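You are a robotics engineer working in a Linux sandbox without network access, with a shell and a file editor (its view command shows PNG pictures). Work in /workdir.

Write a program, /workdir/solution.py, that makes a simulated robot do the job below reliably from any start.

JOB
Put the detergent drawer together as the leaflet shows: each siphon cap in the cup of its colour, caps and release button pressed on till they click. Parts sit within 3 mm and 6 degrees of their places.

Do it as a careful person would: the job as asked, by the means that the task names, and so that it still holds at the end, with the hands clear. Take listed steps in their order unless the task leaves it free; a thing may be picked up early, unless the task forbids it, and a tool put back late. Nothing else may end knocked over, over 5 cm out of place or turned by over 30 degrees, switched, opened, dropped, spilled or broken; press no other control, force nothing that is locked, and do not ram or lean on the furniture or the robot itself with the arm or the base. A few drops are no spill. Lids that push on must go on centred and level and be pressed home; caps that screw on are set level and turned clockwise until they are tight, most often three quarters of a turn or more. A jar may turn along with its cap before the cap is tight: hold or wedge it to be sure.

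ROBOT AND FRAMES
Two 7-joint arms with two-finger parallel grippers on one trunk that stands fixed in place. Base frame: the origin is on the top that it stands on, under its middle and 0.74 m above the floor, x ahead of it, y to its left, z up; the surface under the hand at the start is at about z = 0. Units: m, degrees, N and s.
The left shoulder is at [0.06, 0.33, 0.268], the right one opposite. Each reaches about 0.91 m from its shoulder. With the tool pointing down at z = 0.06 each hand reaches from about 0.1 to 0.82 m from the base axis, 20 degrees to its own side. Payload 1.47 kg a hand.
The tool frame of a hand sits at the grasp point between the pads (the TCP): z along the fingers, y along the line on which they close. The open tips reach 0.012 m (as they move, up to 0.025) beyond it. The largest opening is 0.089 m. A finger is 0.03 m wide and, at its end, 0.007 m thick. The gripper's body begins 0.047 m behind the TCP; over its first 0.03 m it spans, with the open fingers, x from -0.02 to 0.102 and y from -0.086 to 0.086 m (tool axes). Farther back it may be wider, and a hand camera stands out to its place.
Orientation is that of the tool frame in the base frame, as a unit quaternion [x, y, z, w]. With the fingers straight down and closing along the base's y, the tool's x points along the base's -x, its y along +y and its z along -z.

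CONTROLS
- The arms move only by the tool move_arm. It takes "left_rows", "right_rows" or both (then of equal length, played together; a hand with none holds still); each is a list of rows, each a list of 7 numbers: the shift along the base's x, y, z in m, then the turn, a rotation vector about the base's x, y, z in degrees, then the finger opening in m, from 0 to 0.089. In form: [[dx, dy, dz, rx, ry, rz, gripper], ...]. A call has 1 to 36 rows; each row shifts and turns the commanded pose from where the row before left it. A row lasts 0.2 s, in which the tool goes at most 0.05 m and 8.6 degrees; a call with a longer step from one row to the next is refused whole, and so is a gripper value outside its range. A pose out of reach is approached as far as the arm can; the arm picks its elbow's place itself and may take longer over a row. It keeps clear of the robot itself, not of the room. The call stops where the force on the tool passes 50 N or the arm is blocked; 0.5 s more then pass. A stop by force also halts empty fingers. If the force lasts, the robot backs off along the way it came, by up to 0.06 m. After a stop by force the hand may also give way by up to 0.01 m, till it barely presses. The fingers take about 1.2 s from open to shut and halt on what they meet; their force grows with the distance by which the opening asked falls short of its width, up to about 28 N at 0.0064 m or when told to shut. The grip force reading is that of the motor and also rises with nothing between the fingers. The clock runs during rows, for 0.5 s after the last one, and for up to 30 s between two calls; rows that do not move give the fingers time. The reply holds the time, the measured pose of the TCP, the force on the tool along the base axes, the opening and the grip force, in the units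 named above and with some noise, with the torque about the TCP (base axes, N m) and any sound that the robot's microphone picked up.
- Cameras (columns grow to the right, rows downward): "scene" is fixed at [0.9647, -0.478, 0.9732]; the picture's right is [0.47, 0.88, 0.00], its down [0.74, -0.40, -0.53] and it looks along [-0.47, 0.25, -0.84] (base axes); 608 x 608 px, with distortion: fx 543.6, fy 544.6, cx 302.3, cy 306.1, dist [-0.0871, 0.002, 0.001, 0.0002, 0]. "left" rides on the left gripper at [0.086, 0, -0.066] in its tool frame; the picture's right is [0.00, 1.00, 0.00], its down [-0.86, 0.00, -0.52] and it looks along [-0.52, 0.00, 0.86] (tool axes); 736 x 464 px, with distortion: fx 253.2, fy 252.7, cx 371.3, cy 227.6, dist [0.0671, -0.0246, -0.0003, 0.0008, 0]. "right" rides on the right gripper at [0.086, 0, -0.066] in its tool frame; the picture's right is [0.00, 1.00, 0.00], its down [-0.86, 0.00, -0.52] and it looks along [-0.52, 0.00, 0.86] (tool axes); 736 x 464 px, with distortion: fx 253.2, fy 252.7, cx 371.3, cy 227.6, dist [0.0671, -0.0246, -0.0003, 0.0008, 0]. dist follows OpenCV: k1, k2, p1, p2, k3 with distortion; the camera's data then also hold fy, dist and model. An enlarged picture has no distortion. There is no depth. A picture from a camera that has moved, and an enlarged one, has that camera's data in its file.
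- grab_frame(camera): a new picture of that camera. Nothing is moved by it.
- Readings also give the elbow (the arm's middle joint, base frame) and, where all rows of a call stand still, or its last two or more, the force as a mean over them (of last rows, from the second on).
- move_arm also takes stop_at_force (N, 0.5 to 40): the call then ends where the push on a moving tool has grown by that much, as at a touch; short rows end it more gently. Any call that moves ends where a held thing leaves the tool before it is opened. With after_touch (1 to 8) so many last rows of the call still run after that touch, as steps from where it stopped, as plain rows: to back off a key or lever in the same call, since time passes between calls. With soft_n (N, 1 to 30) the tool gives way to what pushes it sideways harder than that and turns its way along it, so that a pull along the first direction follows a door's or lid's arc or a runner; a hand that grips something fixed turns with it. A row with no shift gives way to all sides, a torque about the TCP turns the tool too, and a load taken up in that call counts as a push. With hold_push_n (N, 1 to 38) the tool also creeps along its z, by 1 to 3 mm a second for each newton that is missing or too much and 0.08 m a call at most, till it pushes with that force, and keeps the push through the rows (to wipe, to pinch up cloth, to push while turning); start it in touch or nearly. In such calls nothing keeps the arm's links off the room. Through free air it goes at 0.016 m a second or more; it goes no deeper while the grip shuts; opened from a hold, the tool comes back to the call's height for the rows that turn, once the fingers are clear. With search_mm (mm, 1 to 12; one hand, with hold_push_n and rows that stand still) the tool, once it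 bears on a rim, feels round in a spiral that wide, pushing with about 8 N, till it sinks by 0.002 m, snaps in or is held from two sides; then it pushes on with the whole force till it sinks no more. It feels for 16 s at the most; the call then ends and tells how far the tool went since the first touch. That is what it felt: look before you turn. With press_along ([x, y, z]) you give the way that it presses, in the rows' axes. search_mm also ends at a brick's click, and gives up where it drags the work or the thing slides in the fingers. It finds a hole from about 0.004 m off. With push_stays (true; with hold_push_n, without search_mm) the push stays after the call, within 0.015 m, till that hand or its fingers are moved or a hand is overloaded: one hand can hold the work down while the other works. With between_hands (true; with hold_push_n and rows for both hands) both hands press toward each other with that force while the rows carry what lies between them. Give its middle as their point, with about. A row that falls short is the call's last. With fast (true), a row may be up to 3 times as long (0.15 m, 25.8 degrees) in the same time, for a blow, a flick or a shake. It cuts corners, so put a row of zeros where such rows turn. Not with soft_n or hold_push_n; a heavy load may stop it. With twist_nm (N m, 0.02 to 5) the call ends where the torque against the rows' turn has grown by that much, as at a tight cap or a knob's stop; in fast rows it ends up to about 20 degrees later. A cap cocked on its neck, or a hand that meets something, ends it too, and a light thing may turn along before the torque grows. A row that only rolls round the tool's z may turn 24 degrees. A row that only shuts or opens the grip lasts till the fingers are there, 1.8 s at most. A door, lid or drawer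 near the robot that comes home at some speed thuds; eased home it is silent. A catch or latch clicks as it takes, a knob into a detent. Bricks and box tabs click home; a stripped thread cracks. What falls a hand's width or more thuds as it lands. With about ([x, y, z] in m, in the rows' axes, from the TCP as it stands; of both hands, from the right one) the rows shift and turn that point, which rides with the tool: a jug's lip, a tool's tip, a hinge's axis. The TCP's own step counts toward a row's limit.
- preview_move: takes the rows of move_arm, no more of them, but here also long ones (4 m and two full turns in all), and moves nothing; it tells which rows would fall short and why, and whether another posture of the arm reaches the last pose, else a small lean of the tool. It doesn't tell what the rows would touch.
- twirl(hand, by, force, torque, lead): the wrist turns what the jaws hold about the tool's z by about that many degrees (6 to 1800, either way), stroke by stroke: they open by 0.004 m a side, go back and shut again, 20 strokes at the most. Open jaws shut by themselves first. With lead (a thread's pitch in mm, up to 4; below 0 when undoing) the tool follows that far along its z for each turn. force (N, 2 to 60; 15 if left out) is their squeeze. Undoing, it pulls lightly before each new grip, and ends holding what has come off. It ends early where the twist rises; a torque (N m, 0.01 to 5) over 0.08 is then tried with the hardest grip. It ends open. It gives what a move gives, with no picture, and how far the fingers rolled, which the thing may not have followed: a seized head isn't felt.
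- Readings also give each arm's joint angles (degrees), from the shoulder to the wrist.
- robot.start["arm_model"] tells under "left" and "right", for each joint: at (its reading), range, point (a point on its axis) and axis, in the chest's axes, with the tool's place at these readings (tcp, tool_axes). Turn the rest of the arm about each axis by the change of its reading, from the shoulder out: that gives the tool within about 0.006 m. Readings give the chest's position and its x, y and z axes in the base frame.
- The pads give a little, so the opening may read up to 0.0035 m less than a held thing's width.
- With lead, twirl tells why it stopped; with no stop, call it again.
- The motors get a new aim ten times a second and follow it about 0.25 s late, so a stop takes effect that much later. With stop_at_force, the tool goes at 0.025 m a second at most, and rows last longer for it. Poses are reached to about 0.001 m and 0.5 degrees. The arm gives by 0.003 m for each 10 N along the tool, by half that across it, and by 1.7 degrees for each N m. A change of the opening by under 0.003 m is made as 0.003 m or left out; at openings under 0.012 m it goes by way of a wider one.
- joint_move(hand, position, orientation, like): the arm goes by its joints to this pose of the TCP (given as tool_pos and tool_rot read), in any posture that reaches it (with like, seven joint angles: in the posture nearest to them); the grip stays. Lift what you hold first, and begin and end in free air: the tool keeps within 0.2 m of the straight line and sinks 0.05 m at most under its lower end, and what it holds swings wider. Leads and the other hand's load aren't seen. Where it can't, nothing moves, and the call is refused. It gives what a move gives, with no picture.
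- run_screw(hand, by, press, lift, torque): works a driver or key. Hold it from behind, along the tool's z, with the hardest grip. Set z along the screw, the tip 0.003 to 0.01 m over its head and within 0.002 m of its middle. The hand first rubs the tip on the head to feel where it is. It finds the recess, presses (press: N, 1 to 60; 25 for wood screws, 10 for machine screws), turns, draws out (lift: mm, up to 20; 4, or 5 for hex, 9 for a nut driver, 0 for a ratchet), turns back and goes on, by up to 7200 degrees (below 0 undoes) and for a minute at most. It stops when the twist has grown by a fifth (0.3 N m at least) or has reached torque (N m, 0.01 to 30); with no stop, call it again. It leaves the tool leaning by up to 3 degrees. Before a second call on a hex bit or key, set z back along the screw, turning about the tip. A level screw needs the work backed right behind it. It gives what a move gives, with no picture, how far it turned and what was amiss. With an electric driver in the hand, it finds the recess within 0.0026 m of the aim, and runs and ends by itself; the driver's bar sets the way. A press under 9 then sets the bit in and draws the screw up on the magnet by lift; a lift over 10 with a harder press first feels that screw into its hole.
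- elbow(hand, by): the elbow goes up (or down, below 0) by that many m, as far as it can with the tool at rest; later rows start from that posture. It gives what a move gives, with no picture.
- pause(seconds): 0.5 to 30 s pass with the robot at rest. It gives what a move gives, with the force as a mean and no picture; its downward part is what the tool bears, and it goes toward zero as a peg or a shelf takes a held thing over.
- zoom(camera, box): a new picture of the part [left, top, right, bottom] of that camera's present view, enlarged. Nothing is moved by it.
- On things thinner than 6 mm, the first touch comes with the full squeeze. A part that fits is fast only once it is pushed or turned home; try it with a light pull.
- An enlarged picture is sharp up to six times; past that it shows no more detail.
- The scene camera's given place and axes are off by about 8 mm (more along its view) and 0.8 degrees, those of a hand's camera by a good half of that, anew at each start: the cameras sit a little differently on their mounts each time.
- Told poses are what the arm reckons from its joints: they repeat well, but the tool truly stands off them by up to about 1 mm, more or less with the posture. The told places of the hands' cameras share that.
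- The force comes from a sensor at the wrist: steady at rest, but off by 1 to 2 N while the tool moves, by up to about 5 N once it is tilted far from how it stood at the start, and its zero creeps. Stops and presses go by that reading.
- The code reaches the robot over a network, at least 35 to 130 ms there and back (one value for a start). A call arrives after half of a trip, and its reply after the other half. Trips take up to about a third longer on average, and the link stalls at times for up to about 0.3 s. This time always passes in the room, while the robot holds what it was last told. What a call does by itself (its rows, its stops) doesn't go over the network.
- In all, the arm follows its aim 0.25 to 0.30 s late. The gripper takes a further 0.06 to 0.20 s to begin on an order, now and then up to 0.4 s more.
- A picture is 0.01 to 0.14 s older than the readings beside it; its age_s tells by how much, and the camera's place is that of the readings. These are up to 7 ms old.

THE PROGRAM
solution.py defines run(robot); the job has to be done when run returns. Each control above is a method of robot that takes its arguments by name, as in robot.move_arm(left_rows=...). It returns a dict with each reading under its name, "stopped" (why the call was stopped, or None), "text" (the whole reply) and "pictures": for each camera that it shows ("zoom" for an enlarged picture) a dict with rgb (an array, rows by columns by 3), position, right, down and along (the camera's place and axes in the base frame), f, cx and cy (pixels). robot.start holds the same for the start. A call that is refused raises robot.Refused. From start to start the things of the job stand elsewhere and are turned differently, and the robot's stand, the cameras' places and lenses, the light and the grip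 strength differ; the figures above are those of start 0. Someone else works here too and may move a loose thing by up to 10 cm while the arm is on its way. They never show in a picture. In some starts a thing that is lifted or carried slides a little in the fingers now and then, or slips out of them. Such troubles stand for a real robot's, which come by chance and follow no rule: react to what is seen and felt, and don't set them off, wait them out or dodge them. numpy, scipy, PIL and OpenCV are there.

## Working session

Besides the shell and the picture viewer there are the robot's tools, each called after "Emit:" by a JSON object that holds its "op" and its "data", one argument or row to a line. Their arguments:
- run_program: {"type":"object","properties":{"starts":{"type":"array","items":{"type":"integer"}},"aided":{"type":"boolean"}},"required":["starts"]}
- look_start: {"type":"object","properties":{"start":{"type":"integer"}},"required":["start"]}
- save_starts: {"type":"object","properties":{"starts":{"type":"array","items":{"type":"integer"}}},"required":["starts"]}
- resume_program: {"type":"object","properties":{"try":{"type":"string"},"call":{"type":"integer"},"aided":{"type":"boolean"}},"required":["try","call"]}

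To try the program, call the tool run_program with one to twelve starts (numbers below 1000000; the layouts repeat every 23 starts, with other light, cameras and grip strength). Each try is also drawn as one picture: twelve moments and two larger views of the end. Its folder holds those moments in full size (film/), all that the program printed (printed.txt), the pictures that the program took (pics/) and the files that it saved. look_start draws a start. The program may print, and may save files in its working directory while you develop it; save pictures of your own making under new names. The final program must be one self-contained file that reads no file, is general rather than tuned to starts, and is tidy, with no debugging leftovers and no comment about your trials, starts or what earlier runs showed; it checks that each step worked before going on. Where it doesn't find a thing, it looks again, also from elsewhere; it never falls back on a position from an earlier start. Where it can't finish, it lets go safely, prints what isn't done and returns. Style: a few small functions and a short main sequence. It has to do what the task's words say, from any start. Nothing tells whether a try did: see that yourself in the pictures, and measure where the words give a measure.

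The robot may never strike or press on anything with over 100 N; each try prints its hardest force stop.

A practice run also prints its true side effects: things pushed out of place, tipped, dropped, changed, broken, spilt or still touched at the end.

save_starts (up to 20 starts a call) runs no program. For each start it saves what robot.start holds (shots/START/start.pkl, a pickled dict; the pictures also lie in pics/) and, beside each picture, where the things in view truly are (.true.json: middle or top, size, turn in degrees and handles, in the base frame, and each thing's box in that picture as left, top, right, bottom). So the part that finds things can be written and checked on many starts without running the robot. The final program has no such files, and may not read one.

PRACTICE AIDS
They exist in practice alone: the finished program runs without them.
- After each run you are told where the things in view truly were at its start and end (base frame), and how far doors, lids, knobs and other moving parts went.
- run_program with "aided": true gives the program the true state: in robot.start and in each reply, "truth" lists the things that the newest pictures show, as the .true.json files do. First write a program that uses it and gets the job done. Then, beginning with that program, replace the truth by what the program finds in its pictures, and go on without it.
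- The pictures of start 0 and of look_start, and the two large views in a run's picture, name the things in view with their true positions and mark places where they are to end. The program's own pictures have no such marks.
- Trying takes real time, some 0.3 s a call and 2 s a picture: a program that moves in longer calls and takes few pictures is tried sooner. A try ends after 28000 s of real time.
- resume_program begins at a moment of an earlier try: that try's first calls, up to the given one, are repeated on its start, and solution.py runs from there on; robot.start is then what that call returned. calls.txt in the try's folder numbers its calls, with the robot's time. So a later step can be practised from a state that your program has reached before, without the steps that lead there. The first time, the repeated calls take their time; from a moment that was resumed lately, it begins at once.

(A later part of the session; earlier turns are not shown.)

```bash
cd /workdir; cat src/e_plan.py
```

```text
# ---------------------------------------------------------------- planning

PLAY = 8
Grasp = namedtuple('Grasp', 'tool width cost')
Stand = namedtuple('Stand', 'first last down_cost up_cost')


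def grasps_of(part):
    """The ways to hold a part: the tool's poses in the part's frame, the widths, and costs for a poor hold."""
    found = []
    for axis, box, extra in part.handles:
        middle, half = as_boxes([box])[0]
        width, face = 2 * half[axis], np.where(np.arange(3) == axis, 0, half)
        patch = np.unique(np.array(list(itertools.product(np.linspace(-.93, .93, 14), repeat=3))) * face, axis=0)
        upright = pose(turn=[-90 * Z, 0 * Z, 90 * X][axis]) @ spins(180)[:, None] @ spins(15, Y)
        turns, depth, aside = (np.array(column) for column in zip(*itertools.product(
            upright.reshape(-1, 4, 4), range(3, 19, 2), range(-12, 13, 6))))
        tip = fingertip(width)
        tools = turns @ pose(np.c_[aside, 0 * depth, depth - tip - abs(turns[:, :3, 2]) @ face])
        local = carry(inv(tools), patch)
        area = ((abs(local[..., 0]) < 15.5) & (abs(local[..., 2] - tip + 19) < 18.5)).mean(1) * 4 * face[face > 0].prod()
        tools = pose(middle) @ tools
        free = box_gap(hand_boxes(width, min(89, width + PLAY)), tools, part.boxes) > .25
        cost = extra + 12 / np.sqrt(area + .1) + 90 / depth ** 2 + abs(aside) / 40 + norm((middle - part.middle)[:2]) / 50
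        found += [Grasp(tools[k], width, cost[k]) for k in np.flatnonzero(free & (area > 9))]
    return Grasp(*map(np.array, zip(*found)))


class Planner:
    """Weighs the ways to bring one part to its seat. All costs are infinite for what cannot be done."""

    def __init__(self, bench, part):
        self.bench, self.part, self.grasps = bench, part, grasps_of(part)
        self.twins = part.twins[::15] if len(part.twins) > 2 else part.twins
        self.arm, self.regrasp, self.daring, self.roomy = bench.arm, 3, False, False
        self.onward = self.direct = self.stand_cost = self.next_stand = None
        self.stands, self.used = [self.stand(np.array([rest]), 0) for rest in part.stands], []

    def stand(self, poses, risk):
        """A way to put the part down, given by its poses from being let go till it lies still."""
        every = np.arange(len(self.grasps.cost))
        down, up = (self.by_width(self.lean_cost, T @ self.grasps.tool, every) for T in poses[[0, -1]])
        for T in poses[1:4]:
            live = np.flatnonzero(np.isfinite(down))
            down[live] += self.by_width(self.touch_cost, inv(T) @ poses[0] @ self.grasps.tool[live], live)
        return Stand(*pose(-self.part.centre(poses[-1]) * [1, 1, 0]) @ poses[[0, -1]], down + risk, up)

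    def dare(self):
        """From now on the part may also be balanced on an edge, or toppled."""
        if not self.daring:
            self.stands += [self.stand(poses, 4 if (poses[0] == poses[-1]).all() else 8) for poses in self.part.falls()]
        self.daring = True

    def lean_cost(self, tools, boxes):
        """The cost of the tool's lean, on a bare table."""
        lean = np.degrees(np.arccos(np.clip(-tools[:, 2, 2], -1, 1)))
        height = lowest(tools, boxes)
        cost = (lean / 45) ** 2 + lean / 60 + (9 * tools[:, 2, 1]) ** 2 + 4 * (height < .6)
        return np.where((lean < 52) & (height > -1.2), cost, np.inf)

    def crowd_cost(self, tools, boxes):
        """The cost of coming near the other things."""
        gap = np.full(len(tools), 50.)
        for other in self.bench.others(self.part):
            local = inv(other.T) @ tools
            near = np.flatnonzero(box_gap(boxes, local, other.outer) < 12) if norm(local[:, :3, 3]).min() < 350 else []
            if len(near):
                gap[near] = np.minimum(gap[near], box_gap(boxes, local[near], other.boxes))
        return np.where(gap > .8, 1 / np.maximum(gap, .8), np.inf)

    def touch_cost(self, local, boxes):
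        """Infinite for the tool poses in the part's frame at which the hand meets the part."""
        return np.where(box_gap(boxes, local, self.part.boxes) > 0, 0, np.inf)

    def overhang_cost(self, tools, which):
        """Infinite for the grasps where the part itself is in the way of the hand coming straight down."""
        into_part = self.grasps.tool[which] @ inv(tools)
        return sum(self.by_width(self.touch_cost, into_part @ raised(tools, height), which) for height in (9, 20, 35))

    def place_cost(self, tools, boxes):
        cost = self.lean_cost(tools, boxes)
        live = np.isfinite(cost)
        if live.any():
            cost[live] += self.crowd_cost(tools[live], boxes)
        return cost

    def by_width(self, cost_of, tools, which):
        """A cost for the tool poses of the grasps numbered in which, each with the hand opened for that grasp."""
        cost, widths = np.empty(len(tools)), self.grasps.width[which]
        for width in np.unique(widths):
            cost[widths == width] = cost_of(tools[widths == width], hand_boxes(width, min(89, width + PLAY)))
        return cost

    def reach(self, tools, boxes, under=45):
        return self.bench.arm.reach(tools, boxes, HEADROOM + under - tools[:, 2, 3].clip(max=HEADROOM + under - 1))

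    def reach_cost(self, tools, boxes):
        """The cost of the arm's posture; nearly equal poses are worked out only once."""
        keys = np.round(tools[:, :3].reshape(len(tools), -1) / ([.1, .1, .1, 25] * 3))
        _, first, back = np.unique(keys, axis=0, return_index=True, return_inverse=True)
        return self.reach(tools[first], boxes)[1][back.ravel()]

    def release_heights(self, tools, boxes):
        """For tool poses that seat the part: how high over them the fingers have room to let go, and the cost."""
        heights = np.arange(0, self.part.drop + 1, 3)
        cost = np.array([self.place_cost(raised(tools, height), boxes) + height / 8 for height in heights])
        return heights[cost.argmin(0)], cost.min(0) + 2 * self.lean_cost(raised(tools, 50), boxes)

    def pairs(self, T, cost):
        """The tool poses of the grasps with a finite cost, for all twins of the part's pose T; and the grasps' numbers."""
        which = np.flatnonzero(np.isfinite(cost))
        return (T @ self.twins[:, None] @ self.grasps.tool[which]).reshape(-1, 4, 4), np.tile(which, len(self.twins))

    def seating_cost(self):
        """What it costs to seat the part directly with each grasp."""
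        grasps, part = self.grasps, self.part
        steep = -grasps.tool[:, 2, 2] > (.99 if part.stands[0][2, 2] > .99 else .7)
        tools, which = self.pairs(part.home(), np.where(steep, 0, np.inf))
        cost = self.by_width(lambda *args: self.release_heights(*args)[1], tools, which)
        live = np.isfinite(cost)
        if live.any():
            cost[live] += self.by_width(self.reach_cost, raised(tools[live], -3), which[live])
        direct = np.full(len(grasps.cost), np.inf)
        np.minimum.at(direct, which, cost)
        return direct

    def look_ahead(self):
        """Works out what it costs to seat the part from each grasp on, directly or by way of set-downs."""
        if self.bench.arm is self.arm:
            self.direct = self.seating_cost()
        _, _, down, up = map(np.array, zip(*self.stands))
        self.onward = self.direct
        for _ in range(4):
            self.stand_cost = (up + self.grasps.cost + self.onward).min(1)
            self.onward = np.minimum(self.direct, (down + self.stand_cost[:, None]).min(0) + self.regrasp)
        self.next_stand = (down + self.stand_cost[:, None]).argmin(0)

    def best_pick(self, T):
        """The best grasp on the part at pose T: its cost to the end, its number and the tool's pose.

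        roomy then tells whether the hand would have room for any grasp, within reach or not.
        """
        tools, which = self.pairs(T, self.onward)
        cost = self.by_width(self.lean_cost, tools, which) + (self.grasps.cost + self.onward)[which]
        best, self.roomy = (np.inf, None, None), False
        order = np.argsort(cost)[:np.isfinite(cost).sum()]
        for chunk in (order[k:k + 150] for k in range(0, len(order), 150)):
            if cost[chunk[0]] + 1 > best[0]:
                break
            total = cost[chunk] + self.by_width(self.crowd_cost, tools[chunk], which[chunk]) + self.overhang_cost(tools[chunk], which[chunk])
            chunk, total = chunk[np.isfinite(total)], total[np.isfinite(total)]
            if len(chunk):
                self.roomy = True
                total += self.by_width(self.reach_cost, tools[chunk], which[chunk])
                if total.min() < best[0]:
                    best = total.min(), which[chunk[total.argmin()]], tools[chunk[total.argmin()]]
        return best

    def held(self):
        """The number of the grasp that is most like the present hold."""
        arm = self.bench.arm
        shift, turn = difference(self.grasps.tool, inv(arm.grip))
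        return (norm(shift) / 2 + norm(turn) + abs(self.grasps.width - arm.width)).argmin()

    def shun(self, number, cost):
        """Makes a grasp that has failed, and those turned like it, dearer."""
        turns = self.grasps.tool[:, :3, :3]
        self.grasps.cost[(turns * turns[number]).sum((1, 2)) > 2.99] += cost

    def best_seating(self):
        """For the part as it is held: the posture over the seat and the height at which to let go, or None."""
        arm, part = self.bench.arm, self.part
        tools = part.home() @ self.twins @ inv(arm.grip)
        boxes = hand_boxes(arm.width, arm.width + PLAY)
        heights, cost = self.release_heights(tools, boxes)
        postures, reach_cost = arm.reach(raised(tools, heights), arm.boxes())
        best = (cost + reach_cost).argmin()
        return (postures[best], heights[best]) if np.isfinite(cost + reach_cost)[best] else None

    def best_press(self):
        """The pose of the shut hand that bears on the seated part from above, and the posture over it; or None."""
        part, boxes = self.part, hand_boxes(0, 0)
        tops = (part.boxes[:, 0] + part.boxes[:, 1] * np.array([Z, Z + .7 * Y, Z - .7 * Y])[:1 if part.clicks else 3, None]).reshape(-1, 3)
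        local = (pose(tops + fingertip(0) * Z)[:, None] @ spins(30) @ DOWN).reshape(-1, 4, 4)
        tools = part.twin(part.home(), part.T) @ local
        cost = self.crowd_cost(tools, boxes) + norm(local[:, :2, 3] - part.middle[:2]) / 20 - local[:, 2, 3] / 20
        live = np.flatnonzero(np.isfinite(cost) & (box_gap(boxes, raised(local, 2), part.boxes) > 1.5))
        postures, reach_cost = self.reach(tools[live], boxes) if len(live) else (None, [np.inf])
        best = (cost[live] + reach_cost).argmin() if len(live) else 0
        return (tools[live[best]], postures[best]) if np.isfinite(reach_cost[best]) else None

    def free_spots(self, shunned):
        """A few roomy places on the table that lie well within the arm's reach."""
        bench = self.bench
        spots = np.array(list(itertools.product(range(0, 800, 25), range(-800, 800, 25), [0])), float)
        spots = spots[bench.inside(spots) > self.part.radius + 100]
        solids = [(other.T, other.outer) for other in bench.others(self.part)] + bench.arm.room
        room = np.min([ball_gap(carry(inv(T), spots[:, None] + 15 * Z), 0, boxes) for T, boxes in solids], 0)
        room = np.minimum(room, norm(spots) - 100)
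        score = np.minimum(room, self.part.radius + 80) - np.maximum(0, abs(norm(spots - bench.arm.base) - 400) - 80) / 2
        score -= norm(spots - self.part.centre()) / 25 + sum(50 * (norm(spots - spot) < 60) for spot in shunned)
        for _ in range(8):
            best = score.argmax()
            yield spots[best]
            score[norm(spots - spots[best]) < 60] = -np.inf

    def best_set_down(self):
        """For the part as it is held: the posture over a place from which it can be taken well, and its first and last pose there."""
        arm, index = self.bench.arm, self.next_stand[self.held()]
        self.regrasp += 2
        self.look_ahead()
        best, good = (np.inf, None), min(self.stand_cost[index], 99) + 3
        for rank, spot in enumerate(self.free_spots([spot for spot, used in self.used if used == index])):
            firsts, lasts = (pose(spot) @ spins(30) @ T for T in self.stands[index][:2])
            tools = firsts @ inv(arm.grip)
            boxes = np.vstack([hand_boxes(arm.width, min(89, arm.width + PLAY)), arm.boxes()[-1:]])
            postures, cost = arm.reach(tools, boxes)
            cost += 5 * self.crowd_cost(tools, boxes + [0 * Z, [4, 4, 0]]) + rank / 5
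            for k in np.argsort(cost)[:np.isfinite(cost).sum()]:
                total = cost[k] + min(self.best_pick(lasts[k])[0], 99)
                if total < best[0]:
                    best = total, postures[k], firsts[k], lasts[k]
                good += .15
                if best[0] < good:
                    break
            if best[0] < good:
                break
        if best[1] is None:
            self.dare()
            self.look_ahead()
            raise Setback('no place to put it down')
        self.used.append((self.part.centre(best[3]) * [1, 1, 0], index))
        return best[1:]
```

```bash
cd /workdir; awk 'length>120' sol.py | wc -l; awk 'length>130' sol.py | wc -l; for f in src/[a-f]_*.py; do awk -v f=$f 'length>120{print f":"NR": "length}' $f; done | wc -l; which black autopep8 yapf flake8 pyflakes ruff 2>/dev/null; python3 -c "import pyflakes" 2>&1; cat tmp/sub.py; cat tmp/slips.py | head -20; python3 tmp/slips.py 03 | tail -40
```

```text
85
35
85
Traceback (most recent call last):
  File "<string>", line 1, in <module>
    import pyflakes
ModuleNotFoundError: No module named 'pyflakes'
def sub(f,a,b):
    s=open(f).read(); assert s.count(a)==1,(f,a,s.count(a)); open(f,'w').write(s.replace(a,b))
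def between(f,a,b,new):
    s=open(f).read(); i=s.index(a); j=s.index(b,i+1) if b else len(s); open(f,'w').write(s[:i]+new+s[j:])
A,B,C,D,E,F,TL=['/workdir/src/'+n+'.py' for n in('a_base','b_robot','c_vision','d_scene','e_plan','f_job','tail')]
import glob,re,sys
for pat in sys.argv[1:]:
  for f in sorted(glob.glob(f'runs/{pat}*/log.txt')):
    run=f.split('/')[1];L=open(f).read().split('\n');phase='';t0=0
    for k,l in enumerate(L):
        m=re.match(r'\[ *(\d+) +(\d+) +\d+\] +(.*)',l)
        if not m: continue
        c,t,s=int(m[1]),int(m[2]),m[3]
        if re.match('PICK_UP|INSERT|LINE_UP|LOWER|SET_DOWN|PRESS',s): phase=s.split()[0]
        if 'n1 d[0. 0. 0.]' in s and ' o0.0' in s and phase=='PICK_UP': t0=t;c0=c
        if s.startswith('PRINT') and ('slipped' in s or 'left the tool' in s):
            last=next(x for x in L[k::-1] if '-> p' in x);p=re.search(r'-> p \[(.*?)\]',last)[1]
            un=next((x for x in L[k:] if 'UNEARTH' in x),'');u=re.search(r'(q\S+ e\S+) c\[(.*?)\].*?(ERR\[.*?\])?( yaw\S+ tilt\d+)?$',un)
            print(run[:3]+run[9:],c,s[6:16],phase,f'{t-t0}s {c-c0}calls',last.split(']')[1].split()[0],'p',p,'|',u and (u[1],u[2],u[4]))
030200 174 blue cap:  PICK_UP 2s 1calls move_arm p 275.4 297.5 141.5 | ('q0.92 e372', '267.  285.1   7.9', ' yaw-45.0 tilt90')
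030202 180 blue cap:  INSERT 4s 3calls joint_move p  397.6 -496.4  172.3 | ('q0.92 e343', ' 355.6 -510.3   21.8', ' yaw0.0 tilt0')
030206 257 green cap: SET_DOWN 11s 3calls joint_move p 356.3  60.4 193.6 | ('q0.94 e387', '352.6  77.8   8.2', ' yaw94.0 tilt90')
030206 274 green cap: PICK_UP 2s 1calls move_arm p 364.5  77.9 116.4 | ('q0.39 e-15', '313.4 229.9  11.8', ' yaw-58.0 tilt90')
030206 354 cover: it  INSERT 6s 3calls joint_move p 374.5 336.5 120.2 | ('q0.87 e1388', '371.9 337.8  45.1', ' yaw-40.0 tilt0')
030206 375 button: it SET_DOWN 13s 4calls joint_move p 477.2 573.5 130.  | ('q0.00 e-1000', '645.7 559.7   9.1', ' yaw-74.0 tilt180')
030206 475 front: it  PICK_UP 2s 1calls move_arm p 647.2 479.5 122.1 | ('q0.89 e1293', '701.  456.8  28.4', ' yaw67.0 tilt0')
030211 407 front: it  SET_DOWN 14s 6calls move_arm p 179.  204.1 146.8 | ('q0.93 e1620', '156.6 257.1  10.7', ' yaw-75.0 tilt80')
031214 254 green cap: SET_DOWN 7s 4calls joint_move p 193.4 191.2 142.3 | ('q0.91 e382', '162.1 205.7   7.6', ' yaw-45.0 tilt90')
031214 272 green cap: SET_DOWN 10s 3calls joint_move p 137.2  81.6 182.8 | ('q0.92 e124', '13.4 78.7  7.8', ' yaw-147.0 tilt90')
031214 365 cover: it  INSERT 4s 4calls joint_move p 512.4 348.5 119.6 | ('q0.86 e1655', '514.5 342.    9.5', ' yaw52.0 tilt0')
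031216 379 front: it  PICK_UP 2s 1calls move_arm p 150.1  51.9 166.9 | ('q0.97 e1959', '161.2   6.   11. ', ' yaw22.0 tilt80')
031216 416 front: it  SET_DOWN 8s 3calls joint_move p  557.1 -456.8  166.5 | ('q0.98 e2018', ' 486.3 -502.9   10.9', ' yaw-98.0 tilt80')
031218 290 cover: it  PICK_UP 2s 1calls move_arm p 222.1 123.  117.5 | ('q0.93 e1801', '229.7 122.5   9.9', ' yaw-117.0 tilt0')
031219 99 blue cup:  INSERT 4s 3calls joint_move p  511.3 -265.6  132.5 | ('q0.93 e1091', ' 534.6 -224.6   44.5', ' yaw-125.0 tilt52')
031219 333 button: it SET_DOWN 9s 3calls joint_move p  411.7 -453.8  119.  | ('q0.92 e304', ' 408.9 -459.4    8.7', ' yaw10.0 tilt90')
031219 370 button: it SET_DOWN 9s 3calls joint_move p  504.  -504.3  152.1 | ('q0.91 e145', ' 380.3 -454.     9.2', ' yaw-155.0 tilt90')
031220 165 green cup: PICK_UP 1s 1calls move_arm p  666.4 -510.8   97.7 | ('q0.97 e1227', ' 662.1 -510.6   15.9', ' yaw167.0 tilt0')
031220 224 blue cap:  PICK_UP 2s 1calls move_arm p  377.9 -560.4   79.8 | ('q0.93 e382', ' 371.4 -579.5    8.2', ' yaw-27.0 tilt90')
031221 136 green cup: INSERT 7s 8calls joint_move p  660.6 -309.4  355.6 | ('q0.93 e1193', ' 634.2 -394.4   15.1', ' yaw75.0 tilt0')
031222 386 front: it  PICK_UP 2s 1calls move_arm p 509.3 525.  155.4 | ('q0.95 e1930', '531.9 526.6  10.4', ' yaw-176.0 tilt80')
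031222 402 front: it  PICK_UP 2s 1calls move_arm p 532.2 564.  138.  | ('q0.97 e1972', '534.  535.4  10.4', ' yaw165.0 tilt80')
031222 421 front: it  SET_DOWN 7s 3calls joint_move p 515.6 557.4 217.5 | ('q0.97 e2001', '525.5 532.2  10.5', ' yaw83.0 tilt80')
031222 459 front: it  INSERT 4s 3calls joint_move p 458.8 503.6 159.1 | ('q0.88 e1277', '438.6 526.2  28.6', ' yaw68.0 tilt0')
```

```bash
cd /workdir; cp -r src src_bak_031; for f in src/[a-f]_*.py; do awk -v f=$(basename $f | cut -c1) 'length>120{print f NR ":" $0}' $f; done
```

```text
a113:    return (apart - (boxes[:, 1] @ abs(own @ axes))[:, :, None] - (others[:, 1] @ abs(axes))[:, None]).max(3).min((1, 2))
a169:                  for (r, low), (upper, _), (_, top) in zip(outline, outline[1:], outline[2:]) if r == upper and top > low]
a173:        self.solids += [np.vstack([r * spins(30)[:, :3, 0] + [x, y, z] for z in (low, high)]) for x, y, r, low, high in shafts]
a209:        return T @ pose(self.middle, [0 * Z, 180 * X, 180 * Y, 180 * Z][:4 if len(self.twins) == 1 else 2]) @ pose(-self.middle)
a225:        return points + radius[:, None] * normals, normals, outline, outline | (np.maximum(*facing) < -.1) & (number > -2) & (radius < 2)
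a231:        shown &= ~(hidden(points + .2 * normals, eye, self.cores) & (self.edges[:, 13:] != np.arange(len(self.cores)))).any(1)
a232:        return carry(T, points[shown]), self.edges[shown, 3:6] @ T[:3, :3].T, normals[shown] @ T[:3, :3].T, outline[shown]
a244:        self.host, self.seat, self.entry, self.drop, self.handles, self.clicks = host, seat, entry, drop, handles, clicks
a265:    return [(-x, 3 - x, -y, y, 0, height, .5), (x - 3, x, -y, y, 0, height, .5), (3 - x, x - 3, -y, 3 - y, 0, height, .5),
a291:    handles = [(0, boxes[1], 0), (1, (-tab, tab, -2, 2, 0, top), 4), (2, (-tab, tab, -2, 2, 0, top), 3)] + [(0, boxes[0], 2)] * (x < 40)
a298:    handles = [(0, (s * x, s * (x - 3), -16, 16, 14, 32), 0) for s in (-1, 1)] + [(1, (stem - 4, stem + 4, -4, 4, 8, 25), 0)]
a313:    holes = [(x, 0, [(r + 1, 4), (r, 4), (r, 0), (r + 1, 0)]) for x, r in ((-54, 8.7), (-22, 14.8), (28, 11.8), (55, 8.7))]
a321:        boxes += [(0, 7, y + 3.6 * s, y + 10.4 * s, 0, 42, 0) for s in (-1, 1)] + [(0, 7, y - 10.4, y + 10.4, 42, 45, 0)]
a323:    handles += [(1, boxes[1], 2), (2, (-10, -2, -16, 16, 0, 58), 2)] + [(1, (0, 7, y - 10.4, y + 10.4, 15, 45), 2) for y in (-36, 36)]
b16:         (2, 45, [(0, 20, 0), (0, 70, 0), (0, 70, 105), (0, 0, 110), (0, 0, 190)]), (3, 45, [(0, 0, 190), (52, 15, 293)]),
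b47:    return np.vstack([as_boxes([(-x, x, s * a, s * b, low, high) for x, a, b, low, high in finger for s in (-1, 1)]), HAND])
b73:            B[..., i], B[..., j] = A[..., i] * cos[:, k] + A[..., j] * sin[:, k], A[..., j] * cos[:, k] - A[..., i] * sin[:, k]
b135:        return {f'{self.side}_rows': [[*map(float, shift / count / 1000), *map(float, turn / count), float(self.opening) / 1000]] * count}
b160:        self.read(self.robot.move_arm(**{f'{self.side}_rows': np.array(rows).tolist()}, hold_push_n=push, press_along=[0, 0, -1]))
b187:        """By how much the arm and the hand's boxes keep more than their safe distances: from the robot, then from the room."""
b193:            squares = (these ** 2).sum(-1)[..., None] + (those ** 2).sum(-1)[..., None, :] - 2 * these @ those.swapaxes(-1, -2)
b202:            gaps += [ball_gap(carry(inv(T), moving[0]), moving[1], solid) - 20, box_gap(boxes, inv(T) @ tool, solid) - 6]
b209:        """For each tool pose the best posture, at least rise above it, from which the tool can come straight down; and its cost."""
b214:        cost = np.where(reached, way.max(1) / 250 + (way[:, 4] / 130) ** 2 + (tops[:, 2] / 120) ** 2 + 6 * (tops[:, 5] < 0), np.inf)
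b224:                strain = .4 * np.exp(-abs(slack) / 6) + .5 * np.exp(-abs(gap) / 15) + (abs(q - tops)[live].max(1) / 70) ** 2
b254:            first = np.linspace(self.q, goal, 4)[1:3].ravel() + chance.normal(size=(200, 14)) * spread * chance.uniform(.2, 1.5, (200, 1))
b262:        """Goes some way straight through the joints toward a posture. Tells whether it is there, and whether the robot balked at it.
b264:        Strides are kept short for the joints that twist the arm, as the robot may take another posture after a long one.
b271:            if norm(places - np.linspace(places[0], places[-1], 9)).max() < 130 and places[:, 2].min() > places[[0, -1], 2].min() - 30:
b273:                    self.read(self.robot.joint_move(hand=self.side, position=((places[-1] - self.bias) / 1000).tolist(), like=way[-1].tolist(),
b274:                                                    orientation=Rotation.from_matrix(tools[-1, :3, :3]).as_quat().tolist()))
c11:GRIPPED, SLID, SHIFTED, SWUNG = np.array([[1, .7, .4, 1, 2, 1], [1, .7, 3, 1, 2, 1], [5, 1.5, 6, 3, 10, 3], [10, 2, 10, 4, 25, 4]])
c61:                cv2.fillConvexPoly(mask, cv2.convexHull(self.project(np.vstack([points[ahead], *cuts])).astype('i4')), 1)
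c71:                share = np.clip(1.25 - chroma @ BROWN / .7, 0, 1) * ((lit > 50) & (chroma @ BROWN > -.9) & (abs(chroma @ ASIDE) < .12))
c84:            if (700 if colour == 'white' else 80) < stats[label, 4] / self.scale(place) ** 2 < 40000 and norm(place[:2]) < 1150:
c115:        rows = np.vstack([best, best[chance.integers(len(best), size=count)] + chance.normal(size=(count, len(scatter))) @ scatter])
c122:    face = [(x, 0, z) for x in along for z in (6, 18, 110, 200, 280)] + [(s * x, 0, z) for s in (-1, 1) for x in (206, 196) for z in up]
c153:    left, right, front, back = (border(frame, *side)[1] for side in ((90, 250, 400), (-90, 250, 400), (180, 650, 250), (0, 650, 150)))
c179:        match = cv2.matchTemplate(signs, np.float32(shape / shape.sum() + inner / inner.sum() - 2 * outer / outer.sum()) / 4, cv2.TM_CCORR)
c181:        found.append((score, pose(view.on_level(pixel + (np.array(at) + half - span) / shrink, centre[2]) - centre) @ spin @ rest))
c185:        if score > max(.2, found[0][0] - .15) and len(chosen) < 12 and all(thing.apart(T, old) > .45 * thing.radius for old in chosen):
c196:        poses = {other: other.T for other in others} | {rider: T @ inv(thing.T) @ rider.T for rider in thing.riders} | {thing: T}
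c202:            shown &= (owners == other) | ~hidden(carry(inv(there), points), carry(inv(there), eye)[0], other.cores).any(1)
c216:        slope = np.c_[view.focal * self.across, -((self.pixels - view.middle) * self.across).sum(1)] / depth @ view.T[:3, :3].T
c225:            return cv2.remap(image, np.float32(line + aside * self.along[:, None]), None, cv2.INTER_LINEAR, borderMode=cv2.BORDER_REPLICATE)
c257:            blurred = [np.minimum(1, 2.5 * w * cv2.GaussianBlur(np.float32(strength), (6 * int(w) + 3, 1), w)) for w in widths]
c301:    """Looks for a part that may lie in any way on or in the known things, by the edges which those leave unexplained."""
c307:        for solid in sorted((carry(other.T, solid) for other in others for solid in other.solids), key=lambda solid: solid[:, 2].max()):
c308:            cv2.fillConvexPoly(self.ground, cv2.convexHull(np.int32((solid[:, :2] - self.origin) * 8)), solid[:, 2].max(), shift=3)
c320:        nearer = ((t, cv2.warpAffine(ground, np.c_[(1 - t) * np.eye(2), t * (eye[:2] - self.origin)], ground.shape, flags=cv2.WARP_INVERSE_MAP))
c325:        """For eight directions: how far each pixel is from an unexplained edge that runs that way beside the part's colour."""
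c331:        known = [Edges(view, other, other.T, self.others) for other in self.others if norm(other.centre() - self.spot) < 300]
c337:                cv2.polylines(explained, list(np.int32(ends[abs(edges.along @ [x, y]) > .9] + .5)), False, 1, int(scale) + 2)
c348:        """The poses changed at random by about a shift sideways, and a turn that moves the part's ends by about as much."""
c351:        return self.landed(pose(chance.normal(size=turns.shape) * shift) @ T @ pose(self.part.middle, turns) @ pose(-self.part.middle))
c371:        T = pose(turn=chance.uniform(0, 360, (count, 1)) * Z) @ np.array([pose(), *part.rests])[chance.integers(len(part.rests) + 1, size=count)]
c380:            scores = np.concatenate([self.score(T[k:k + 500], blur, rows) for k in range(0, len(T), 500)]).reshape(len(broods), -1)
c385:            if len(chosen) < 5 and all(norm(carry(T - old, part.outer[0, 0] + [0 * Z, 9 * Z])).max() > 4 for old in chosen):
c397:    return max(best, *[fit(views, part, T, LOOSE, others) for T in part.flips(best.T)], key=lambda found: found.evidence)
d25:        return [carry(self.leaflet, np.array([(x, y, z) for x in (-218, 218) for y, z in ((-6, 0), (150, 275), (215, 0))]))]
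d44:        view.leave_out(arm.solids(.7)[:-3] + arm.other.solids(6) + ([] if with_leaflet else self.leaflet_solids()), within)
d48:        return self.view(np.vstack([carry(thing.T, corners(thing.outer + [0 * Z, [margin] * 3])) for thing in things]), with_leaflet=True)
d114:        spots = [(*spot, vote) for colour in HUES for spot, vote in likely_spots(self.overview, colour) if self.inside(spot) > 0]
d137:        found = fit([self.view(with_leaflet=True)], board, self.leaflet @ LEAFLET_LEAN, ON_TABLE * [2, 2, 1, 1, 1, .5], self.others(None))
d145:        tools = (pose(idle.base) @ spins(30)[:, None, None] @ pose([[250, 0, 380], [350, 0, 380]])[:, None] @ spins(90) @ DOWN).reshape(-1, 4, 4)
d150:        cost += np.exp((400 - norm(balls[:, :, None, :2] - spots[:, :2]).min(1)) / 100) @ spots[:, 3] / spots[:, 3].mean()
d174:            return np.concatenate([*[(carry(told @ pose(x[:3], x[3:6]), seen) - placed).ravel() for told, seen in sightings],
d177:        x = least_squares(errors, [0] * 6 + [*drawer.T[:2, 3], 0, np.degrees(np.arctan2(drawer.T[1, 0], drawer.T[0, 0]))]).x
d193:        fits += [(fit(views, thing, thing.T, spread, self.others(thing)), thing) for thing in things if thing.known or thing.riders
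d199:        rivals = [found.evidence for found, other in fits if other is not thing or thing.apart(found.T, best.T) > thing.radius / 3]
d204:        things = [thing for thing in self.others(None) if thing.colour == colour and (self.drawer.known or thing not in self.drawer.riders)]
d209:        """Finds those of the things that are not known: at their last places, by the overview, then by looking round."""
d212:                last = [thing.centre() * [1, 1, 0] + 18 * Z for thing in things if thing.colour == colour and thing.T is not None]
d253:            spots = [spot for spot, _ in likely_spots(self.overview, part.colour) if not self.explained(spot, part.colour)][:2]
d270:        """Makes sure of a thing's pose from close by, from other sides too while it is in doubt. Tells whether the hand stayed."""
d285:        found = best_fit(view or self.view_of(thing), thing, [(thing.T, spread, 1) for spread in spreads], self.others(thing))
d297:        """Measures how the part sits in the fingers, where it may have slid down or swung round. Tells whether it was seen."""
e23:        area = ((abs(local[..., 0]) < 15.5) & (abs(local[..., 2] - tip + 19) < 18.5)).mean(1) * 4 * face[face > 0].prod()
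e26:        cost = extra + 12 / np.sqrt(area + .1) + 90 / depth ** 2 + abs(aside) / 40 + norm((middle - part.middle)[:2]) / 50
e112:        """The tool poses of the grasps with a finite cost, for all twins of the part's pose T; and the grasps' numbers."""
e152:            total = cost[chunk] + self.by_width(self.crowd_cost, tools[chunk], which[chunk]) + self.overhang_cost(tools[chunk], which[chunk])
e185:        tops = (part.boxes[:, 0] + part.boxes[:, 1] * np.array([Z, Z + .7 * Y, Z - .7 * Y])[:1 if part.clicks else 3, None]).reshape(-1, 3)
e202:        score = np.minimum(room, self.part.radius + 80) - np.maximum(0, abs(norm(spots - bench.arm.base) - 400) - 80) / 2
e210:        """For the part as it is held: the posture over a place from which it can be taken well, and its first and last pose there."""
f10:    """Brings the hand over the part and makes sure of the part's pose. Returns the grasp's number and the tool's pose."""
```

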